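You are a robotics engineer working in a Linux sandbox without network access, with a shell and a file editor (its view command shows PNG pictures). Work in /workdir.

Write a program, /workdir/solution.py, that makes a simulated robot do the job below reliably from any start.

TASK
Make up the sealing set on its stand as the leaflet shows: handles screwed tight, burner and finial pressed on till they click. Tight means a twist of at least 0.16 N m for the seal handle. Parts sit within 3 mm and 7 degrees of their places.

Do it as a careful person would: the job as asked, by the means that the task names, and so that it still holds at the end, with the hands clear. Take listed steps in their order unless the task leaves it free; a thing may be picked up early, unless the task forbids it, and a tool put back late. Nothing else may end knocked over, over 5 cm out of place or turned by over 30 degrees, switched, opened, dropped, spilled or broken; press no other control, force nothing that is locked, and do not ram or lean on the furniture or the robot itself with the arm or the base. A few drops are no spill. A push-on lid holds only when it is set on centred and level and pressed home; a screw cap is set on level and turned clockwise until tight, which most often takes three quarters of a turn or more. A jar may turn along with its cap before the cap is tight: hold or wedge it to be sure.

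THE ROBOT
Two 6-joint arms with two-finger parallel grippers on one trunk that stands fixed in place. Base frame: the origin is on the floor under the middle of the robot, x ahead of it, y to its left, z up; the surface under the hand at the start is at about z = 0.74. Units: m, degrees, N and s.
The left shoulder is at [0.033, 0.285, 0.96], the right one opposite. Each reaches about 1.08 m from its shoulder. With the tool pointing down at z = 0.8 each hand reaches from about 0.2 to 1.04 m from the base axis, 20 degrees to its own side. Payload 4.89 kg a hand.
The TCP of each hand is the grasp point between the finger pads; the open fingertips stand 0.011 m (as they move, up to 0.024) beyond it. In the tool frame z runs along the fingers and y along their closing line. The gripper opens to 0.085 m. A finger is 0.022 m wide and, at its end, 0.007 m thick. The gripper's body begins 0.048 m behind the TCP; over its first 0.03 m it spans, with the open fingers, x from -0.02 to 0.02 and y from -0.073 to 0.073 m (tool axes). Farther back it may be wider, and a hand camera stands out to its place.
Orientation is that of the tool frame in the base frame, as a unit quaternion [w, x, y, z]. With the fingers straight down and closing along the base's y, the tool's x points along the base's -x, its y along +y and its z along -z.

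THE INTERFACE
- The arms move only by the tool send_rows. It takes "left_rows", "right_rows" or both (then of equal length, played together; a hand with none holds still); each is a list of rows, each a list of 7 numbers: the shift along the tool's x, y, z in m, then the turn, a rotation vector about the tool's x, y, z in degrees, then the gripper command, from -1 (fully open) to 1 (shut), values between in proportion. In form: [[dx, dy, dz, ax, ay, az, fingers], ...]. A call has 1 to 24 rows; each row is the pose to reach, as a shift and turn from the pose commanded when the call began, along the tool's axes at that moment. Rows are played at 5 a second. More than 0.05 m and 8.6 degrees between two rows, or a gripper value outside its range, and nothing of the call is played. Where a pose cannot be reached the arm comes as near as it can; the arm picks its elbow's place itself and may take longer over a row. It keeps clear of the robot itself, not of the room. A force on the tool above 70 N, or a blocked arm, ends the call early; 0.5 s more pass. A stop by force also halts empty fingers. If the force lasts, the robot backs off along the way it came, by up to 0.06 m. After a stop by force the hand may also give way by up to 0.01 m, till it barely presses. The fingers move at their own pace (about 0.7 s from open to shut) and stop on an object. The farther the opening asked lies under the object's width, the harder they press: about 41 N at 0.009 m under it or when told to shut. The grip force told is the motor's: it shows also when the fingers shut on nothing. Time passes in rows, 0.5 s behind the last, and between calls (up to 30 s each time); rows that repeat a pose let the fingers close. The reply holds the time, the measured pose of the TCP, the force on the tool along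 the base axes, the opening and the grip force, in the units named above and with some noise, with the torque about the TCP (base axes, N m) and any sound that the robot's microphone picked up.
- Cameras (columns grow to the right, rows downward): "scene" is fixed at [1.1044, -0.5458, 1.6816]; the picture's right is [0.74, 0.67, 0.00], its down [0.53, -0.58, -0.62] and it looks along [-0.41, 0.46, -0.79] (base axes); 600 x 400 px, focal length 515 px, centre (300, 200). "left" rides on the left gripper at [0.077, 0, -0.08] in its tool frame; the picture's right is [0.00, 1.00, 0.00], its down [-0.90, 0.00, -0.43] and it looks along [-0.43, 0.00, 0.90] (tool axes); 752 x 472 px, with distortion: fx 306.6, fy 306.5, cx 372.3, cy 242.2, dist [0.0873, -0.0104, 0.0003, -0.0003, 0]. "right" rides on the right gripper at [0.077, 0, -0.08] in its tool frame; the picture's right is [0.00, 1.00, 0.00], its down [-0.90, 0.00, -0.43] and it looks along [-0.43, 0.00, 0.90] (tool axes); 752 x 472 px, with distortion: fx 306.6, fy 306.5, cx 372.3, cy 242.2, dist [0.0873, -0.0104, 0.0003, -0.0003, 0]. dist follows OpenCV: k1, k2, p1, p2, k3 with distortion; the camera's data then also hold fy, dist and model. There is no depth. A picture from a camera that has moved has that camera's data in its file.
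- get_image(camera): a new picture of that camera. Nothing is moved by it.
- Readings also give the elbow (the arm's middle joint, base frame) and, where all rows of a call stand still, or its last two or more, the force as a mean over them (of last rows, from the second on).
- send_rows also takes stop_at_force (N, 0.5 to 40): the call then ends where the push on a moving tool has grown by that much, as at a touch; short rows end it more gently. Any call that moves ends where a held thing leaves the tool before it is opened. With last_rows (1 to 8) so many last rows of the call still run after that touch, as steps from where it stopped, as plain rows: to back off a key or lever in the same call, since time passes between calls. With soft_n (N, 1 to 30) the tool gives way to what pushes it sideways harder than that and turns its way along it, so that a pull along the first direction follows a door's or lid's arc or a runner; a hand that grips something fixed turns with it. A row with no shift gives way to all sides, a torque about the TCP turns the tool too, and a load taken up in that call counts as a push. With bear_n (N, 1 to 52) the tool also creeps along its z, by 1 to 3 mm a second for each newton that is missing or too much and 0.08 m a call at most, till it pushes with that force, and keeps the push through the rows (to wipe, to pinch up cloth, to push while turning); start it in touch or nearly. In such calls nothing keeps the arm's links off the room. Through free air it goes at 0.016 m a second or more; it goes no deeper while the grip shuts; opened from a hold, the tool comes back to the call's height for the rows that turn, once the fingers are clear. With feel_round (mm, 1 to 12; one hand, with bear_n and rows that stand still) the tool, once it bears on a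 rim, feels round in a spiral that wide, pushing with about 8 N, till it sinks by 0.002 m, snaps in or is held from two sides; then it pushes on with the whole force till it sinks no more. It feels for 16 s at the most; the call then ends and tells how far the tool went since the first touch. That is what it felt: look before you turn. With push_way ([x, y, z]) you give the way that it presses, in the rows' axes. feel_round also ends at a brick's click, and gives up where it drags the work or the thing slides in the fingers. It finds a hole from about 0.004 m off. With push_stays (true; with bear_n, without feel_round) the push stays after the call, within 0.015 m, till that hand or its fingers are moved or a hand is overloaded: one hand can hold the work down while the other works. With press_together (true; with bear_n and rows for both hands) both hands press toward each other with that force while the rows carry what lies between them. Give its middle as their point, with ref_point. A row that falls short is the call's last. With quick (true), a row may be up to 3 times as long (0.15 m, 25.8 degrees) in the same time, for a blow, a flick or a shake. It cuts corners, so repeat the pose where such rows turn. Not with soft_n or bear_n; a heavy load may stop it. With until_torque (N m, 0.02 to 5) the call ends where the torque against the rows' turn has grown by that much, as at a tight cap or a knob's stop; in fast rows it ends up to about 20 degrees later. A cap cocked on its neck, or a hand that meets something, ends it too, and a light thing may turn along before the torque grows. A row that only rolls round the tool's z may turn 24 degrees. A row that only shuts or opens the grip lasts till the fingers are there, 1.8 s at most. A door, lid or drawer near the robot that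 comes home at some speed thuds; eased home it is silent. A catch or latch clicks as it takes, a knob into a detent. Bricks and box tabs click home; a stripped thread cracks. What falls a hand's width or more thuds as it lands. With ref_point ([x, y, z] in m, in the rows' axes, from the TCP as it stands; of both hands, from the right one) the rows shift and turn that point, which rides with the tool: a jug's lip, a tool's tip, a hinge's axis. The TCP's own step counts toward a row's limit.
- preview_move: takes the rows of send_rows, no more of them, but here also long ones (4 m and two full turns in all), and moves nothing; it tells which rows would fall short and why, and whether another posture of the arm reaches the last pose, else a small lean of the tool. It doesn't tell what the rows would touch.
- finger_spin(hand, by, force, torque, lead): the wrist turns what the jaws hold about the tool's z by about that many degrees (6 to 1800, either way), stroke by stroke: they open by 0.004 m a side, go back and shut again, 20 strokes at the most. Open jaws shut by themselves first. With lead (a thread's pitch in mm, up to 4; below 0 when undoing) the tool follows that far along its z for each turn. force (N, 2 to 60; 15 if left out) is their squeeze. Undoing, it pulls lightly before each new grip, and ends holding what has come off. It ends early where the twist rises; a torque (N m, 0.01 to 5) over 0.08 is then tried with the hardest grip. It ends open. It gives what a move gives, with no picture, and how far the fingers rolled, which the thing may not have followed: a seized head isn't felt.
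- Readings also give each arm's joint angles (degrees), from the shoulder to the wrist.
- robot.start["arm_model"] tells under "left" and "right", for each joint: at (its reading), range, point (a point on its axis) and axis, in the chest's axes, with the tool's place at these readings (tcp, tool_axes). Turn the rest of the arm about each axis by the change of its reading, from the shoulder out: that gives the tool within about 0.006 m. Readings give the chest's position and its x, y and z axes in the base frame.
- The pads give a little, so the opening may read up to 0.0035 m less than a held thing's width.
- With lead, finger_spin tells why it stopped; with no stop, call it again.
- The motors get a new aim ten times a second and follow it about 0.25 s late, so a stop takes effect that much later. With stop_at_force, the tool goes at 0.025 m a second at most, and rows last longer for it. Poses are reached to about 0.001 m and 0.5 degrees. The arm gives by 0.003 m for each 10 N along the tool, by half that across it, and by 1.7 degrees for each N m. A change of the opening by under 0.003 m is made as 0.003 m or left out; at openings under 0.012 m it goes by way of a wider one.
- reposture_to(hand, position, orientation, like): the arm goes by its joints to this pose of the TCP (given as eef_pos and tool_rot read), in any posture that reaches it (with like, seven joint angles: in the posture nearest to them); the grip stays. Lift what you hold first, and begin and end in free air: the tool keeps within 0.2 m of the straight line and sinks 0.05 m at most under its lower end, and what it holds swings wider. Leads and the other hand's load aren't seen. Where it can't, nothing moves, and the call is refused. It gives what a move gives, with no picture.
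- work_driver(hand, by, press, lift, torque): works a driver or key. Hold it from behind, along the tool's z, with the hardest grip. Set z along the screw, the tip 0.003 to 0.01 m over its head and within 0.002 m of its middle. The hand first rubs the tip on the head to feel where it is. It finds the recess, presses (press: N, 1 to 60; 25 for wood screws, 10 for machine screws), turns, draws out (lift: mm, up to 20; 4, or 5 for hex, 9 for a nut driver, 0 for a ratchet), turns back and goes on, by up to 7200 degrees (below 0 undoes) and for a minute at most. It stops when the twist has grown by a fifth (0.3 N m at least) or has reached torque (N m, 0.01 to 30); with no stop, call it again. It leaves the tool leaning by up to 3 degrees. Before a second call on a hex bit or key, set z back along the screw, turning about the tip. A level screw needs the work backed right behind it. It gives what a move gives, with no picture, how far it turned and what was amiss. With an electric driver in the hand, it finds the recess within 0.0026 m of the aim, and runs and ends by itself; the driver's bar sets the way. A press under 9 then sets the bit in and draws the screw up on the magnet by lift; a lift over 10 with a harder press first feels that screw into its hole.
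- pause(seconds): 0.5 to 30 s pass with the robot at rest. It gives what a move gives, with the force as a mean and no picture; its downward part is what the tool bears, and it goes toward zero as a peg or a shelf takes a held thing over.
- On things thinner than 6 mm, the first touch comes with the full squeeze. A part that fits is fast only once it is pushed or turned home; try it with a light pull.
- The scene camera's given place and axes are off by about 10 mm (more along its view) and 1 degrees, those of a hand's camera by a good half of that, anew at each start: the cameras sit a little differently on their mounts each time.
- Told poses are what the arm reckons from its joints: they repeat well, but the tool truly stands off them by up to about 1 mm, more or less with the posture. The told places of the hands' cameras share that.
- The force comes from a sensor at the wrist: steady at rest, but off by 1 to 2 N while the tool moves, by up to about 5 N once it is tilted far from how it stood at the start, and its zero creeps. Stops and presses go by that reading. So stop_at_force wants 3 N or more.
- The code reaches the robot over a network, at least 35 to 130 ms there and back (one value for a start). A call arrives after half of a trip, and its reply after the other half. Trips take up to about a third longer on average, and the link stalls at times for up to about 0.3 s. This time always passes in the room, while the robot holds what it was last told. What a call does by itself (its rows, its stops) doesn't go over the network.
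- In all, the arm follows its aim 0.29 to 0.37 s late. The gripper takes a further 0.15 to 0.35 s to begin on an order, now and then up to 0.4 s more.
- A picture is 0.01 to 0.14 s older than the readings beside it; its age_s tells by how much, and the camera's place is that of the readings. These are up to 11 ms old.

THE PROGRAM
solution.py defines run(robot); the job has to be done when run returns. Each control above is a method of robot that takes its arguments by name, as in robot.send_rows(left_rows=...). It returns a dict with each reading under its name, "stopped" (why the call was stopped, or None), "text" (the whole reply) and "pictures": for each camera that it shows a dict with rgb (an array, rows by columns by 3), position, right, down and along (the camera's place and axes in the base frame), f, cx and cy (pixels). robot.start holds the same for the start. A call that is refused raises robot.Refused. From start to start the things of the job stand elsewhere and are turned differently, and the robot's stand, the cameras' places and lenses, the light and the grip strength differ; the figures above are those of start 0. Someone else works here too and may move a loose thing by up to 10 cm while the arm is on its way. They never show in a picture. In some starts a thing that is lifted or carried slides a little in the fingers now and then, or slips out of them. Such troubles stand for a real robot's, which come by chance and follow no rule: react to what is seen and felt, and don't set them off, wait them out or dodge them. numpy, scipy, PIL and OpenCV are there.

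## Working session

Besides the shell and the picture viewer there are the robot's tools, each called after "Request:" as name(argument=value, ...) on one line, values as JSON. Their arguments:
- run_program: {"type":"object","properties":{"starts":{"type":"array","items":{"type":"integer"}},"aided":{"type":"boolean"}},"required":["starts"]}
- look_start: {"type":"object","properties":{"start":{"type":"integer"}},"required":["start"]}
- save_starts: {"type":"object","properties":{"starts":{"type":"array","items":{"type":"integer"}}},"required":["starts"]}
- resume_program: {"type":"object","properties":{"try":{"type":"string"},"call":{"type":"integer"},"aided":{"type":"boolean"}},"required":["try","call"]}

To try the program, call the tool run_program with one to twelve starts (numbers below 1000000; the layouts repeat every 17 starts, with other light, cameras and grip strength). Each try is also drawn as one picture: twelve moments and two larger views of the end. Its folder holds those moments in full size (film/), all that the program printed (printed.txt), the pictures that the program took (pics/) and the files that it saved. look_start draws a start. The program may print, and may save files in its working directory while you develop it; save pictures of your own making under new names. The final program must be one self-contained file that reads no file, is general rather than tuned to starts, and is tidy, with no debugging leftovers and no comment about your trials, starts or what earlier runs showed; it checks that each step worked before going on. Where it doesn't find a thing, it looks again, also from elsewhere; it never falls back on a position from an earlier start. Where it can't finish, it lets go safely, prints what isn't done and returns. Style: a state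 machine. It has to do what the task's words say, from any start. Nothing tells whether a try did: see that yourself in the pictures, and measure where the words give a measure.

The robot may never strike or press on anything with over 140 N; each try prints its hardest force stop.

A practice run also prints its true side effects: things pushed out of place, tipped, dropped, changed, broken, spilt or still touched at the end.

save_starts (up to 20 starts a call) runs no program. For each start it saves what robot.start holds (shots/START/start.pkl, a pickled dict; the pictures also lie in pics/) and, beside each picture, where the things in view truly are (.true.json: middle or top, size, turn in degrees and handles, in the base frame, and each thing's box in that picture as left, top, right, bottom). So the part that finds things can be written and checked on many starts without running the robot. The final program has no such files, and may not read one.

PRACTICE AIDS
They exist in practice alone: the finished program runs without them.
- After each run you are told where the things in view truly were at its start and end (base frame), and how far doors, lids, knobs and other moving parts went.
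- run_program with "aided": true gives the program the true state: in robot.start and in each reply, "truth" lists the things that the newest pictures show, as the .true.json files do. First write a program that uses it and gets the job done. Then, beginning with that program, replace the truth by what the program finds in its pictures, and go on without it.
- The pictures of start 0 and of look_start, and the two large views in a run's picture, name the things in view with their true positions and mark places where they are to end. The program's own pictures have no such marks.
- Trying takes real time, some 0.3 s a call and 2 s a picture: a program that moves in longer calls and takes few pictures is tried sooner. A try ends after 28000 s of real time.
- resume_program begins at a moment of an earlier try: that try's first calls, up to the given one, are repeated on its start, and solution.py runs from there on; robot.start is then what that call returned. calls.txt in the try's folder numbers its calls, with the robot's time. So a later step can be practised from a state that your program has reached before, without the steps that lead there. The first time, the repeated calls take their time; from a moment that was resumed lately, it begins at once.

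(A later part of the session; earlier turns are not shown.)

```bash
cd /workdir && cat src/f_plan.py dev/t_plan.py dev/rec.py dev/lib.py
```

```text
# ---------------------------------------------------------------- planning

PITCHES = (0, 15, -15, 30, -30, 45, -45, 60, -60, 90, -90, 135, -135, 180)
SWEEP = np.array([0, 12, 25, 45, 70, 100]) * MM
STEEPEST = 56


@dataclass
class Grasp:
    """The tool's pose in the part's frame, the width held, and the opening with which the fingers come and go."""
    tool: Pose
    width: float
    opening: float
    cost: float = 0.0


def grasp_at(tip, pitch, width, play=4.5 * MM, cost=0.0):
    R = tool_axes(0, pitch)
    return Grasp(Pose(tip - R[:, 2] * fingertip(width), R), width, width + 2 * play, cost)


@cache
def work_grasps(kind):
    """The ways to hold a part to screw or press it on: from straight above, or leaning for a longer reach."""
    height, width = np.multiply(SHAPES[kind].work, MM)
    return [grasp_at(Z * (height + 11 * MM * np.sin(np.radians(abs(pitch)))), pitch, width, 3.7 * MM * (width > 0),
                     abs(pitch) / 4) for pitch in (0, 8, -8, 15, -15, 22, -22)]


@cache
def grasps(kind):
    """The ways to hold a part across its axis, the best first."""
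    shape, found = SHAPES[kind], []
    for (low, high, width, cost), pitch in itertools.product(shape.grips, PITCHES):
        stretch = np.outer(np.arange(low + 0.25, high, 0.5), Z) * MM
        for across, height in itertools.product(range(-12, 13, 3), np.arange(low - 8, high + 8, 2 + (high > 70) * 3)):
            tip = np.array([across, 0, height]) * MM
            x, _, z = Pose(tip, tool_axes(0, pitch)).into(stretch).T / MM
            touched = (np.abs(x) < 8.5) & (z < -1) & (z > -35)
            cover = touched.sum() / 2
            if cover < 4:
                continue
            lever = abs(stretch[touched, 2].mean() - shape.middle[2]) / MM
            merit = cost + max(12 - cover, 0) ** 2 / 14 + (35 - cover) / 25 + abs(x[touched].mean()) / 3 + lever / 30
            for play, extra in ((4.5 * MM, 0), (2.5 * MM, 2)):
                grasp = grasp_at(tip, pitch, width * MM, play, merit + extra)
                skin = grasp.tool.into(shape.skin[::2])
                if (gripper(grasp.width + 2 * MM).distance(skin) > 0.5 * MM
                        and gripper(grasp.opening).distance(np.vstack([skin + Z * by for by in SWEEP[:4]])) > 2 * MM):
                    found.append(grasp)
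    return sorted(found, key=lambda grasp: grasp.cost)


def equivalents(shape, pose, either_end=False):
    """The poses in which a part looks the same as in this one."""
    axis = pose.R[:, 2]
    lying = abs(axis[2]) < 0.9
    if lying and not shape.square:
        level = unit(cross(Z, axis))
        pose = Pose(pose.p, np.c_[cross(level, axis), level, axis])
    ends = [pose, pose @ Pose(Z * shape.height, turn(X, 180))] if either_end and shape.reversible else [pose]
    turns = np.arange(0, 360, 90 if shape.square else 10 if lying else 15)
    return [end @ flat_pose(0, 0, 0, degrees) for end in ends for degrees in turns]


def crowding(gap):
    return np.inf if gap < 1.2 * MM else max(6 - gap / MM, 0) ** 2 / 5


def best_way(room, hand, poses, grasp, limit=np.inf):
    """Of the poses that a part may have, the one at which the hand comes and goes best with this grasp: its cost and
    the pose, or None if all cost more than limit."""
    leans = np.degrees(np.arccos(np.clip([-pose.R[2] @ grasp.tool.R[:, 2] for pose in poses], -1, 1)))
    best = None
    for k in np.argsort(leans):
        cost, tool = leans[k] / 12, poses[k] @ grasp.tool
        if leans[k] > STEEPEST or cost >= limit:
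            break
        if cost + crowding(room.hand_gap(tool, grasp.width, ())) >= limit or not (arm := posture(hand.side, tool)):
            continue
        _, _, elbow, _, _, wrist = arm[0]
        cost += max(35 - elbow, 0) / 10 + abs(wrist) / 250
        back = -tool.R[:, 2]
        if cost >= limit or not all(posture(hand.side, tool.shifted(way * 0.06)) for way in (Z, back)):
            continue
        gap = room.hand_gap(tool, grasp.opening, np.outer(SWEEP, back))
        if cost + crowding(gap) < limit:
            gap = min(gap, room.hand_gap(tool, grasp.width, np.outer(SWEEP, Z)), room.arm_gap(arm[1]) - 8 * MM)
            if cost + crowding(gap) < limit:
                limit = cost + crowding(gap)
                best = limit, poses[k]
    return best


def stroke_room(room, hand, pose, grasp):
    """How far the hand can turn a part about its axis from this pose: anticlockwise and clockwise."""
    def is_free(degrees):
        tool = pose @ flat_pose(0, 0, 0, degrees) @ grasp.tool
        arm = posture(hand.side, tool)
        return (arm and arm[0][2] > 22 and room.arm_gap(arm[1]) > 8 * MM
                and room.hand_gap(tool, grasp.opening, [-Z * 8 * MM]) > 1.5 * MM)
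    return [8 * len(list(itertools.takewhile(is_free, way * np.arange(8, 360, 8)))) for way in (1, -1)]


def best_screwing(room, hand, poses, grasp, limit=np.inf):
    """As best_way, for the pose from which the hand can turn the part farthest."""
    if way := best_way(room, hand, poses, grasp, limit):
        back, on = stroke_room(room, hand, way[1], grasp)
        cost = way[0] + (340 - back - on) / 50
        for degrees in range(back, -1, -8) if back + on > 60 and cost < limit else ():
            if start := best_way(room, hand, [way[1] @ flat_pose(0, 0, 0, degrees)], grasp):
                return cost, start[1]
    return None


@dataclass
class Move:
    """One move of a part, from pick to goal. If it isn't final, the goal is a free place from which to go on."""
    cost: float
    hand: Hand
    part: Thing
    grasp: Grasp
    pick: Pose
    goal: Pose
    final: bool


def best_move(room, hand, part, choices, goals, final, limit):
    """The cheapest of the grasps that suits both the part as it is and one of the goals; None if none is under limit."""
    picks = equivalents(part.shape, part.pose, either_end=True)
    best_goal = best_screwing if final and part.kind == 'handle' else best_way
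    best = None
    for grasp in choices:
        if grasp.cost >= limit:
            break
        if pick := best_way(room, hand, picks, grasp, limit - grasp.cost):
            if goal := best_goal(room, hand, goals, grasp, limit - grasp.cost - pick[0]):
                limit = grasp.cost + pick[0] + goal[0]
                best = Move(limit, hand, part, grasp, pick[1], goal[1], final)
    return best


def reaches(hand, point, spare=0.0):
    """Whether the hand gets over a point with its fingers straight down."""
    outward = unit((point - shoulder(hand.side)) * [1, 1, 0])
    return all(posture(hand.side, Pose(point + spare * outward + Z * height, tool_axes(bearing(outward))))
               for height in (0.04, 0.16))


def free_spots(world, room, hands, near):
    """The roomiest level places between the trays or in them that all the hands reach."""
    points = grid_of(world.stand.pose.p, 0.4, 0.02)
    ahead = world.fixtures['seal tray'].pose.R[:, 0]
    offsets = points - world.stand.pose.p
    points = points[(offsets @ ahead > -0.22) & (offsets @ ahead < 0.12) & (np.abs(offsets @ cross(Z, ahead)) < 0.33)]
    points[:, 2] = world.floor(points)
    space = np.min([room.tree.query(points + Z * height)[0] for height in (0.005, 0.04)], axis=0)
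    order = np.argsort(-np.minimum(space, 0.07) + 0.05 * np.linalg.norm(points - near, axis=1))
    spots = []
    for point in points[order[space[order] > 0.03]]:
        if (len(spots) < 3 and all(length(point - spot) > 0.05 for spot in spots)
                and all(reaches(hand, point, 0.02) for hand in hands)):
            spots.append(point)
    return spots


def standing_at(kind, spots):
    return [pose for spot in spots for pose in equivalents(SHAPES[kind], Pose(spot))]


def lying_at(room, hand, kind, spots):
    """Poses in which a part lies on a spot so that the hand can then stand it up, and what that would cost."""
    slanted = [next(grasp for grasp in grasps(kind) if angle_between(grasp.tool.R[:, 2], way) < 1)
               for way in (tool_axes(0, 45)[:, 2], tool_axes(0, -45)[:, 2])]
    rests = [pose for pose in resting_poses(kind, True) if abs(pose.R[2, 2]) < 0.2]
    options = []
    for spot, rest, grasp in itertools.product(spots, rests[::len(rests) // 8], slanted):
        if room.part_gap(rest.shifted(spot + Z * MARGIN).out(SHAPES[kind].skin)) > 8 * MM:
            if way := best_way(room, hand, equivalents(SHAPES[kind], rest.shifted(spot)), grasp):
                options.append((way[0] + grasp.cost + 4, way[1]))
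    options = sorted(options, key=lambda option: option[0])[:4]
    return [pose for _, rest in options for pose in equivalents(SHAPES[kind], rest)], options[0][0] if options else np.inf


def plan_step(world, hands, step):
    """Plans to put a part straight on the stand. Failing that, to stand it up or to lay it down in a free place."""
    parts = [(part, Room(world, part)) for part in world.loose if part.kind == step.kind]
    seats = equivalents(SHAPES[step.kind], world.seat(step, step.rest))
    choices = work_grasps(step.kind) if step.kind == 'handle' else grasps(step.kind)
    best = None
    for (part, room), hand in itertools.product(parts, hands):
        switch = 0 if hand is hands[0] else 1.5
        if move := best_move(room, hand, part, choices, seats, True, best.cost - switch if best else 20):
            best, move.cost = move, move.cost + switch
    if best:
        return best
    nearest = min(hands, key=lambda hand: length(shoulder(hand.side) - seats[0].p))
    for (part, room), hand in itertools.product(parts, hands):
        finisher = hand if reaches(hand, seats[0].p) else nearest
        spots = free_spots(world, room, {hand, finisher}, part.middle)
        for goals, later in ((standing_at(step.kind, spots), 0), lying_at(room, finisher, step.kind, spots)):
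            if move := best_move(room, hand, part, grasps(step.kind), goals, False, (best.cost if best else 30) - later):
                best, move.cost = move, move.cost + later
    if best is None:
        raise Trouble('no part can be got at')
    return best


def plan_aside(world, move, held):
    """Plans to put down a part that is in the fingers."""
    room = Room(world, move.part)
    grasp = Grasp(held.inverse(), move.grasp.width, move.grasp.opening)
    spots = free_spots(world, room, [move.hand], move.hand.aim.p)
    for goals in (standing_at(move.part.kind, spots), lying_at(room, move.hand, move.part.kind, spots)[0]):
        if way := best_way(room, move.hand, goals, grasp):
            return Move(way[0], move.hand, move.part, move.grasp, move.pick, way[1], False)
    raise Trouble('there is no place to put the part down')


def plan_fastening(world, hands, part):
    """The hand and grasp with which to screw or press a part that is set on."""
    room, poses = Room(world, part), equivalents(part.shape, part.pose)
    best_goal = best_screwing if part.kind == 'handle' else best_way
    moves = [Move(way[0] + grasp.cost + 1.5 * switch, hand, part, grasp, way[1], way[1], True)
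             for (switch, hand), grasp in itertools.product(enumerate(hands), work_grasps(part.kind))
             if (way := best_goal(room, hand, poses, grasp))]
    if not moves:
        raise Trouble('there is no room to fasten the part')
    return min(moves, key=lambda move: move.cost)
import sys; sys.path.insert(0,'/workdir/dev')
from lib import *
Wd=pickle.load(open('dev/worlds.pkl','rb'))
class H:
    def __init__(s,side): s.side=side
for k in SHAPES:
    if isinstance(SHAPES[k],Part) and len(sys.argv)<2: t0=time.time(); print(k,len(grasps(k)),'%.1fs'%(time.time()-t0),end='; ')
for s in list(map(int,sys.argv[1:])) or Wd:
    W=World()
    for k,p,R in Wd[s]:
        t=Thing(k,Pose(p,R))
        if isinstance(t.shape,Part): W.loose.append(t)
        else: W.fixtures[k]=t
    hands=[H('right'),H('left')]; row=[]; T0=time.time()
    for st in W.steps:
        for n in range(4):
            t0=time.time()
            try: m=plan_step(W,hands,st)
            except Trouble as e: row.append(f'{st.name} FAIL'); break
            if m.hand is not hands[0]: hands.reverse()
            tip=m.grasp.tool.out(Z*fingertip(m.grasp.width))*1000; pitch=angle_between(m.grasp.tool.R[:,2],-Z)
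            if m.cost>5.5 or pitch>1 or not m.final or len(sys.argv)>1: row.append(f"{st.name}:{m.hand.side[0]} c{m.cost:.1f} p{pitch:.0f} tip{tip[0]:.0f},{tip[2]:.0f} o{(m.grasp.opening-m.grasp.width)*500:.1f}{'' if m.final else ' ASIDE tilt%.0f'%angle_between(m.goal.R[:,2],Z)} {time.time()-t0:.0f}s")
            m.part.pose=m.goal
            if m.final:
                W.loose.remove(m.part); st.part=m.part
                if st.kind=='handle':
                    a=stroke_room(Room(W,m.part),m.hand,m.goal,m.grasp)
                    if a[1]<300: row.append(f'arc{a}')
                elif m.part.shape.work:
                    f=plan_fastening(W,hands,m.part)
                    if f.grasp.cost or f.hand is not m.hand: row.append(f'press {f.hand.side[0]} {f.grasp.cost*4} c{f.cost:.1f}')
                m.part.pose=Pose(W.seat(st,st.home).p,m.goal.R); break
    print('\n',s,'%.0fs'%(time.time()-T0),' | '.join(row),flush=True)


# ---- dev recorder
import pickle, time
np.set_printoptions(precision=2, suppress=True, linewidth=200)
LOG = open('log.txt', 'w')
def log(*a): print(*a, file=LOG, flush=True)
class Rec:
    def __init__(s, robot):
        s.robot = robot; s.start = robot.start; s.Refused = robot.Refused; s.n = 0; s.last = robot.start
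    def __getattr__(s, name):
        def call(**kw):
            r = getattr(s.robot, name)(**kw); s.n += 1
            if name == 'get_image':
                d = dict(r); d['last'] = {k: v for k, v in s.last.items() if k != 'pictures'}
                pickle.dump(d, open(f'v{s.n:03d}.pkl', 'wb')); log(f'#{s.n} picture', kw['camera'])
            elif name != 'preview_move':
                s.last = r
                side = kw.get('hand') or ('left' if 'left_rows' in kw else 'right')
                ex = [l for l in r['text'].split('\n') if not l.startswith(('left_', 'right_', 'chest', 'time_s', 'hardest', 'stops so')) and 'joints allow' not in l]
                o = {k: v for k, v in kw.items() if 'rows' not in k and k != 'hand'}
                log(f"#{s.n} t={r['time_s']} {name[:6]} {side[0]} {len(kw.get(side + '_rows', []))} {o if o != {'quick': True} else 'q'} p={np.array(r[side + '_eef_pos']) * 1000} F={r[side + '_force']} T={r[side + '_ft_torque']} w={r[side + '_grip_width'] * 1000:.1f}/{r[side + '_grip_force']}", *ex)
            return r
        return call
"""dev helper: loads src/*.py into one namespace"""
import glob,pickle,json,os,time,sys
exec(compile(''.join(open(f).read() for f in sorted(glob.glob('/workdir/src/*.py'))),'/workdir/dev/_all.py','exec'))
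open('/workdir/dev/_all.py','w').write(''.join(open(f).read() for f in sorted(glob.glob('/workdir/src/*.py'))))
np.set_printoptions(precision=2,suppress=True,linewidth=200)
def cameras(c=None):
    C={'scene':Camera(),'left':Camera(CAMERA_IN_TOOL['left']),'right':Camera(CAMERA_IN_TOOL['right'])}
    for k in (c or {}): C[k].mount,C[k].wood=c[k]
    return C
def loadview(f,C):
    d=pickle.load(open(f,'rb')); c=list(d['pictures'])[0]
    v=View(d['pictures'][c],C[c],d['last'].get(c+'_grip_width',OPEN)); v.name=f; v.side=c; v.last=d['last']; return v
def truth(s):
    T={}
    for c in ['scene','left','right']:
        for t in json.load(open(f'/workdir/shots/{s}/pics/000_{c}.true.json'))['things']: T[(t['name'],tuple(t['centre']))]=t
    return list(T.values())
def overlay(view,things,centre=None,half=60,zoom=5,others=(),mask=False):
    im=view.rgb[:,:,::-1].astype(np.uint8).copy()
    if mask:
        im[cv2.morphologyEx(view.free,cv2.MORPH_GRADIENT,np.ones((2,2),np.uint8))>0]=(255,0,255)
    if centre is None: o=np.zeros(2); sz=np.array(im.shape[1::-1])
    else: o=np.round(view.project(centre))-half; sz=np.array([2*half]*2)
    M=np.array([[zoom,0,(-o[0]+.5)*zoom-.5],[0,zoom,(-o[1]+.5)*zoom-.5]],float)
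    im=cv2.warpAffine(im,M,tuple(int(a) for a in sz*zoom),flags=cv2.INTER_CUBIC)
    for t in things:
        P,_,_=t.edges(view.pose.p); P=P[view.visible(t,P,others)]
        for u in view.project(P)@M[:,:2].T+M[:,2]: cv2.circle(im,tuple(int(a) for a in np.round(u)),1 if zoom>2 else 0,(255,255,0) if 'green' not in t.kind else (255,0,255),-1)
    return im
def sheet(ims,n,f='/workdir/dev/img/t.png'):
    ims=list(ims); ims+=[np.zeros_like(ims[0])]*(-len(ims)%n)
    cv2.imwrite(f,np.vstack([np.hstack(ims[i:i+n]) for i in range(0,len(ims),n)]))
```

```bash
cd /workdir && cat src/g_job.py
```

```text
# ---------------------------------------------------------------- the job

TIGHT = 0.25
THREAD_LEAD = 1 * MM
MOST_SETBACKS = 8


class State(Enum):
    SURVEY = auto()     # find the stand, trays, leaflet and parts, and calibrate the cameras
    CHOOSE = auto()     # take the next step of the leaflet
    FIND = auto()       # look again for parts that aren't where they were
    PLAN = auto()       # choose the part, the hand and the grasp
    APPROACH = auto()   # go over the part and look at it
    GRASP = auto()
    CARRY = auto()      # go over the goal and look at it and at the part in the fingers
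    INSERT = auto()
    SET_DOWN = auto()   # put the part in a free place, to take it anew
    SCREW = auto()
    PRESS = auto()
    CHECK = auto()      # see that the part is home
    INSPECT = auto()    # see that the whole set is in place
    RECOVER = auto()
    FINISH = auto()
    END = auto()


class Job:
    def __init__(self, robot):
        self.robot, self.world = robot, World()
        self.hands = [Hand(robot, 'left'), Hand(robot, 'right')]
        self.step = self.move = self.held = self.last_seen = None
        self.surveyed, self.setbacks, self.inspections = False, 0, 0

    def run(self):
        state = State.SURVEY
        while state is not State.END:
            try:
                state = getattr(self, state.name.lower())()
            except (Trouble, self.robot.Refused) as trouble:
                print(f'{self.step.name if self.step else "survey"}, {state.name}: {trouble}')
                state = State.END if state is State.FINISH else State.RECOVER
        undone = [step.name for step in self.world.steps if not step.done]
        print('Not done: ' + ', '.join(undone) if undone else 'The sealing set is made up.')

    # -------- moving and looking

    @property
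    def hand(self):
        return self.hands[0]

    def go(self, goal):
        """Takes the working hand, and what it holds, to a pose by a free way."""
        if self.held is None:
            self.hand.travel(*Room(self.world).route(self.hand, goal))
        else:
            part = self.move.part
            load = self.held.out(part.shape.skin[::3])
            self.hand.travel(*Room(self.world, part).route(self.hand, goal, load), speed=0.05)

    def park(self):
        sign = SIGN[self.hand.side]
        self.go(Pose((0.36, 0.6 * sign, 1.13), tool_axes(30 * sign)))

    def use(self, hand):
        if hand is not self.hand:
            self.park()
            self.hands.reverse()

    def use_nearest(self, place):
        if not reaches(self.hand, place):
            self.use(min(self.hands, key=lambda hand: length(shoulder(hand.side) - place)))

    def look_at(self, target, yaw, distance, pitch=0):
        self.hand.asked = OPEN
        self.go(vantage(self.hand.side, target, yaw, distance, pitch))
        return self.hand.look()

    def look_round(self, target, distance=0.27):
        """Pictures from three sides, a little different after each setback."""
        wrist = posture(self.hand.side, self.hand.aim)
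        way = 1 if wrist and wrist[0][5] > 0 else -1
        swerve = 17 * (self.setbacks % 3)
        return [self.look_at(target, way * yaw + swerve, distance) for yaw in (-110, 0, 110)]

    def hover(self, part, grasp):
        """The pose from which the hand goes straight along its fingers to a grasp."""
        tool = part.pose @ grasp.tool
        tips = tool.out(Z * fingertip(grasp.opening))
        rise = max(part.skin[:, 2].max() + 0.02, TABLE_Z + 0.075, tips[2] + 0.03) - tips[2]
        return within_reach(self.hand.side, tool.shifted(tool.R[:, 2] * max(rise / tool.R[2, 2], -0.11)))

    def close_in(self, part, grasp):
        """From the hover pose, goes round the part and shuts the fingers."""
        hand, tool = self.hand, part.pose @ grasp.tool
        way = tool.R[:, 2] * min((tool.p - hand.aim.p) @ tool.R[:, 2], 0.08)
        hand.travel(tool.shifted(-way), speed=0.03)
        if hand.feel(way, 5) and length(hand.pose.p - tool.p) > 1.5 * MM:
            raise Trouble('the fingers met something on their way')
        hand.fingers(SHUT)
        if grasp.width and not hand.holds(grasp.width):
            raise Trouble(f'the fingers shut to {hand.opening / MM:.0f} mm, not on the part')

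    def let_go(self, part, grasp):
        hand = self.hand
        hand.fingers(grasp.opening)
        self.held = None
        back = -hand.aim.R[:, 2]
        clear = part.skin[:, 2].max() + 0.02 - hand.aim.out(Z * fingertip(grasp.opening))[2]
        hand.travel(within_reach(hand.side, hand.aim.shifted(back * np.clip(clear / back[2], 0.03, 0.1))), speed=0.03)

    def forget(self, part):
        self.last_seen = part.middle
        self.world.loose = [other for other in self.world.loose if other is not part]

    # -------- states

    def survey(self):
        world = self.world
        for hand in self.hands:
            hand.travel(hand.aim.raised(1.1))
        pictures = self.robot.start['pictures']
        scene = View(pictures['scene'], Camera())
        self.find_stand([scene, *(View(pictures[hand.side], hand.camera) for hand in self.hands)])
        areas = []
        for hand in sorted(self.hands, key=lambda each: each.side != 'right'):
            self.use(hand)
            kind = TRAYS[hand.side]
            beside = world.stand.pose.p + 0.28 * SIGN[hand.side] * Y
            overview = self.look_at(beside, 0, 0.4)
            world.find_tray(kind, [overview], beside)
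            if kind == 'seal tray' and kind in world.fixtures:
                world.find_leaflet([scene, overview])
            areas.append((world.stand.pose.p, self.calibrate_camera()))
            scene = View(self.robot.get_image(camera='scene')['pictures']['scene'], Camera())
            overview.update()
            near = world.fixtures[kind].pose.p if kind in world.fixtures else beside
            views = self.look_round(near + 0.02 * Z)
            if not world.find_tray(kind, [overview, *views], near):
                raise Trouble(f'the {kind} is not in sight')
            areas.append((world.fixtures[kind].pose.p, [overview, *views]))
            if kind == 'seal tray':
                align(scene, world.stand)
                world.find_leaflet([scene, overview, *views])
        world.search(*areas[1:])
        self.surveyed = True
        return State.CHOOSE

    def find_stand(self, views):
        for yaw in (0, -40, 40):
            stands = [Thing('stand', flat_pose(0.75, 0.05, TABLE_Z)) for _ in views]
            scores = [match(stand, [view], 0.36, 180, 5 * MM) for stand, view in zip(stands, views)]
            if max(scores) > 0.5:
                self.world.fixtures['stand'] = stands[np.argmax(scores)]
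                return
            self.hand.travel(vantage(self.hand.side, np.array([0.75, 0, TABLE_Z]), yaw, 0.45))
            views = [self.hand.look()]
        raise Trouble('the stand is not in sight')

    def calibrate_camera(self):
        stand, views = self.world.stand, []
        for distance in (0.25, 0.3):
            views += self.look_round(stand.middle, distance)
            views.append(self.look_at(stand.middle, 30, distance, 25))
            if calibrate(stand, views):
                return views
        raise Trouble(f'the {self.hand.side} camera cannot be calibrated on the stand')

    def choose(self):
        step = next((step for step in self.world.steps if not step.done), None)
        if step is None:
            return State.INSPECT
        if step is not self.step:
            self.step, self.setbacks = step, 0
        if step.part:
            return self.fastening()
        return State.PLAN if any(part.kind == step.kind for part in self.world.loose) else State.FIND

    def fastening(self):
        if self.step.kind == 'handle':
            return State.SCREW
        return State.PRESS if SHAPES[self.step.kind].work else State.CHECK

    def find(self):
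        world, step = self.world, self.step
        middle = world.stand.pose.p
        places = [] if self.last_seen is None else [self.last_seen]
        places += [*(world.fixtures[kind].pose.p for kind in TRAYS.values()), middle]
        places += [middle + [ahead, aside, 0] for ahead in (0.17, -0.2) for aside in (0, 0.3, -0.3)]
        self.last_seen = None
        for place in places:
            self.look_over(np.array([*place[:2], TABLE_Z + 0.02]))
            if step.part or any(part.kind == step.kind for part in world.loose):
                return State.CHOOSE
        raise Trouble('the part is nowhere to be seen')

    def look_over(self, place):
        """Brings what is known of the things round a place up to date."""
        world, step = self.world, self.step
        self.use_nearest(place)
        views = self.look_round(place, 0.29)
        for kind in TRAYS.values():
            if length(world.fixtures[kind].pose.p - place) < 0.25:
                world.find_tray(kind, views, world.fixtures[kind].pose.p)
        if length(world.stand.pose.p - place) < 0.25 and world.refit_stand(views):
            seated = Thing(step.kind, world.seat(step, step.rest))
            if (world.fit_seated(seated, views) or 0) > 0.6 and abs(world.height_of(seated) - step.rest) < 2:
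                step.part = seated
        world.review(views, place, 0.2)
        world.search((place, views))

    def plan(self):
        self.move = plan_step(self.world, self.hands, self.step)
        self.move.part.pose = self.move.pick
        return State.APPROACH

    def approach(self):
        world, part, grasp = self.world, self.move.part, self.move.grasp
        self.use(self.move.hand)
        self.hand.asked = grasp.opening
        self.go(self.hover(part, grasp))
        view = self.hand.look()
        if (world.settle(part, [view], 3) or 0) < 0.45:
            self.forget(part)
            raise Trouble('the part is not where it was')
        if gone := world.review([view], part.middle, 0.11):
            self.last_seen = gone[0].middle
            raise Trouble(f'a {gone[0].kind} nearby is not where it was')
        if not best_way(Room(world, part), self.hand, [part.pose], grasp):
            raise Trouble('there is less room for the fingers than there seemed to be')
        return State.GRASP

    def grasp(self):
        hand, part, grasp = self.hand, self.move.part, self.move.grasp
        self.close_in(part, grasp)
        held = grasp.tool.inverse()
        self.held = held.shifted((hand.pose.into(part.middle) - held.out(part.shape.middle)) * [1, 0, 1])
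        self.lift_out()
        return State.CARRY

    def lift_out(self):
        """Lifts the held part straight up, out of any hole and off any pin."""
        hand, entry = self.hand, self.world.seat(self.step, self.step.entry).p
        foot = (hand.aim @ self.held).p
        rise = max(0.02, entry[2] + 0.008 - foot[2] if length((foot - entry)[:2]) < 0.02 else 0)
        hand.travel(hand.aim.shifted(Z * rise), speed=0.015)

    def carry(self):
        world, hand, move, step = self.world, self.hand, self.move, self.step
        part, before = move.part, world.stand.pose
        rise = 25 + (step.entry - step.rest if move.final else 0)
        self.go(within_reach(hand.side, move.goal.shifted(Z * rise * MM) @ self.held.inverse()))
        view = hand.look()
        if not hand.holds(move.grasp.width):
            raise Trouble('the part has slipped out')
        self.held = fit_held(part, self.held, view, world.things(part))
        if not move.final:
            world.review([view], move.goal.p, 0.11)
            return State.SET_DOWN
        if not world.refit_stand([view]):
            raise Trouble('the stand is not clearly seen')
        if step.on:
            world.fit_seated(step.on.part, [view], rise_mm=0)
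        seat = world.seat(step, step.rest)
        shift = length(seat.p - move.goal.p)
        move.goal = Pose(seat.p, seat.R @ before.R.T @ move.goal.R)
        if shift > 8 * MM:
            raise Trouble('the stand has been moved')
        return State.INSERT

    def insert(self):
        hand, move, step = self.hand, self.move, self.step
        seated = move.goal @ self.held.inverse()
        depth = (step.entry - step.rest) * MM
        hand.clicked = False
        hand.travel(seated.shifted(Z * (depth + 5 * MM)), speed=0.02)
        for felt in range(4):
            if self.lower_to(seated.p[2], min(depth / 2, 2.5 * MM)):
                break
            if hand.pose.p[2] - seated.p[2] > depth / 2:
                if felt > 1:
                    raise Trouble('the part does not go in')
                hand.rest(4, bear_n=10, feel_round=3 + felt, push_way=hand.downward())
        else:
            raise Trouble('the part does not go home')
        self.world.loose.remove(move.part)
        step.part = move.part
        step.part.pose = Pose((*(hand.pose @ self.held).p[:2], move.goal.p[2]), move.goal.R)
        if step.kind == 'handle':
            return State.SCREW
        self.let_go(move.part, move.grasp)
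        return State.CHECK if hand.clicked else self.fastening()

    def lower_to(self, height, tolerance):
        """Lowers the tool until the part bears. Returns whether it got down to the height."""
        hand = self.hand
        hand.feel(Z * min(height - 2.5 * MM - hand.aim.p[2], -2 * MM), 4, 3 * MM)
        if not hand.holds(self.move.grasp.width):
            raise Trouble('the part has slipped out')
        return hand.pose.p[2] - height < tolerance

    def set_down(self):
        hand, move = self.hand, self.move
        resting = move.goal @ self.held.inverse()
        hand.travel(resting.shifted(Z * 12 * MM), speed=0.02)
        if not self.lower_to(resting.p[2], 4 * MM):
            raise Trouble('something is in the way of the part')
        move.part.pose = move.goal
        self.let_go(move.part, move.grasp)
        self.setbacks += 1
        return State.CHOOSE if self.setbacks <= MOST_SETBACKS else State.FINISH

    def take_hold(self):
        """Grips a part that is set on, to fasten it."""
        move = self.move = plan_fastening(self.world, self.hands, self.step.part)
        move.part.pose = move.pick
        self.use(move.hand)
        self.hand.asked = move.grasp.opening
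        self.go(self.hover(move.part, move.grasp))
        self.see_seated(self.step.home - 2.5, self.step.rest + 4)
        self.close_in(move.part, move.grasp)

    def screw(self):
        """Turns the handle in long strokes until the twist rises, then bit by bit until it is tight."""
        if self.held is None:
            self.take_hold()
        self.held = None
        hand, part, grasp = self.hand, self.step.part, self.move.grasp
        back, on = stroke_room(Room(self.world, part), hand, hand.aim @ grasp.tool.inverse(), grasp)
        span, idle, turned, bits = back + on, hand.torque[2], 0, 0
        while not bits or hand.torque[2] - idle < TIGHT:
            if turned > 11 * 360 or span < 40:
                raise Trouble('the handle does not get tight')
            if on < (4 if bits else 20):
                on += self.regrip(min(64, span - on) if bits else span - on)
                continue
            before = hand.aim
            if bits:
                self.twist(4, rests=2)
                bits = bits + 1 if bits < 12 or hand.torque[2] - idle > 0.08 else 0
            elif not self.twist(on, until_torque=0.1):
                bits = 1
            stroke = wrap(-bearing((hand.aim.R @ before.R.T)[:, 0]) - 168) + 168
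            on, turned = on - stroke, turned + max(stroke, 4)
        part.pose.p[2] = self.world.seat(self.step, self.step.home).p[2]
        self.let_go(part, grasp)
        return State.CHECK

    def twist(self, degrees, rests=0, lead=THREAD_LEAD, **options):
        """Turns the hand clockwise about the handle's axis, following the thread down."""
        tool = self.move.grasp.tool
        rows = int(np.ceil(abs(degrees) / (21 if tool.R[2, 2] < -0.999 else 8)))
        axis = self.hand.aim @ tool.inverse()
        poses = [axis @ flat_pose(0, 0, -lead * by / 360, -by) @ tool for by in np.arange(1, rows + 1) * degrees / rows]
        return self.hand.play(poses + poses[-1:] * rests, **options)

    def regrip(self, degrees):
        hand, grasp = self.hand, self.move.grasp
        hand.fingers(grasp.opening)
        if not self.twist(-degrees, rests=1, lead=0):
            raise Trouble('the hand cannot turn back')
        hand.fingers(SHUT)
        if not hand.holds(grasp.width):
            raise Trouble('the handle is no longer between the fingers')
        return degrees

    def press(self):
        """Bears down on the part, harder each time, until it clicks."""
        self.take_hold()
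        hand, step = self.hand, self.step
        hand.clicked = False
        hand.feel(-Z * 8 * MM, 4, 2 * MM)
        for newtons in (15, 25, 35, 45, 52):
            if not hand.clicked:
                hand.rest(6, bear_n=newtons, push_way=hand.downward())
        self.let_go(step.part, self.move.grasp)
        if not hand.clicked:
            raise Trouble('the part does not click')
        step.part.pose.p[2] = self.world.seat(step, step.home).p[2]
        return State.CHECK

    def see_seated(self, lowest, highest):
        """Sees that the step's part is in its place, between two heights (mm). If it isn't, it counts as loose."""
        world, step, part = self.world, self.step, self.step.part
        back, asked = self.hand.aim, self.hand.asked
        for second_look in (False, True):
            views = self.look_round(part.middle, 0.22) if second_look else [self.hand.look()]
            seen = part.at(part.pose)
            like = world.fit_seated(seen, views, apart=part) or 0
            if like > 0.4 and lowest < world.height_of(seen) < highest:
                part.pose = seen.pose
                if second_look:
                    self.hand.asked = asked
                    self.go(back)
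                return
        step.part = None
        if like > 0.5:
            world.loose.append(seen)
        self.last_seen = part.middle
        raise Trouble('the part is not in its place')

    def check(self):
        step = self.step
        self.see_seated(step.home - 3, step.home + 2.5)
        step.part.pose.p[2] = self.world.seat(step, step.home).p[2]
        step.done = True
        return State.CHOOSE

    def inspect(self):
        """Takes up again the steps whose parts have left the stand."""
        world = self.world
        self.inspections += 1
        self.use_nearest(world.stand.pose.p)
        views = self.look_round(world.stand.middle + 0.03 * Z, 0.3)
        world.refit_stand(views)
        for step in world.steps:
            like = world.fit_seated(step.part.at(step.part.pose), views, apart=step.part)
            if like is not None and like < 0.2:
                step.part, step.done = None, False
        complete = all(step.done for step in world.steps)
        return State.FINISH if complete or self.inspections > 2 else State.CHOOSE

    def recover(self):
        hand, move = self.hand, self.move
        self.setbacks += 1
        if self.setbacks > MOST_SETBACKS:
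            return State.FINISH
        if not self.surveyed:
            return State.SURVEY
        hand.rest()
        if self.held is not None and hand.holds(move.grasp.width):
            self.lift_out()
            if self.setbacks % 2 == 0:
                self.move = plan_aside(self.world, move, self.held)
            return State.CARRY
        self.withdraw()
        return State.CHOOSE if self.last_seen is None else State.FIND

    def withdraw(self):
        """Opens the fingers and draws the hand back from whatever it is near."""
        hand = self.hand
        if self.held is not None:
            self.move.part.pose = hand.pose @ self.held
            self.forget(self.move.part)
            self.held = None
        if hand.asked == SHUT:
            hand.fingers(hand.opening + 7 * MM)
        if hand.aim.p[2] < TABLE_Z + 0.13:
            self.last_seen = hand.aim.p if self.last_seen is None else self.last_seen
            hand.travel(within_reach(hand.side, hand.aim.shifted(-0.06 * hand.aim.R[:, 2])), speed=0.02)

    def finish(self):
        """Puts down what is still held and takes the hand clear."""
        if self.held is not None and self.hand.holds(self.move.grasp.width):
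            self.move = plan_aside(self.world, self.move, self.held)
            self.carry()
            self.set_down()
        self.withdraw()
        if self.world.fixtures:
            self.park()
        return State.END


def run(robot):
    Job(robot).run()
```

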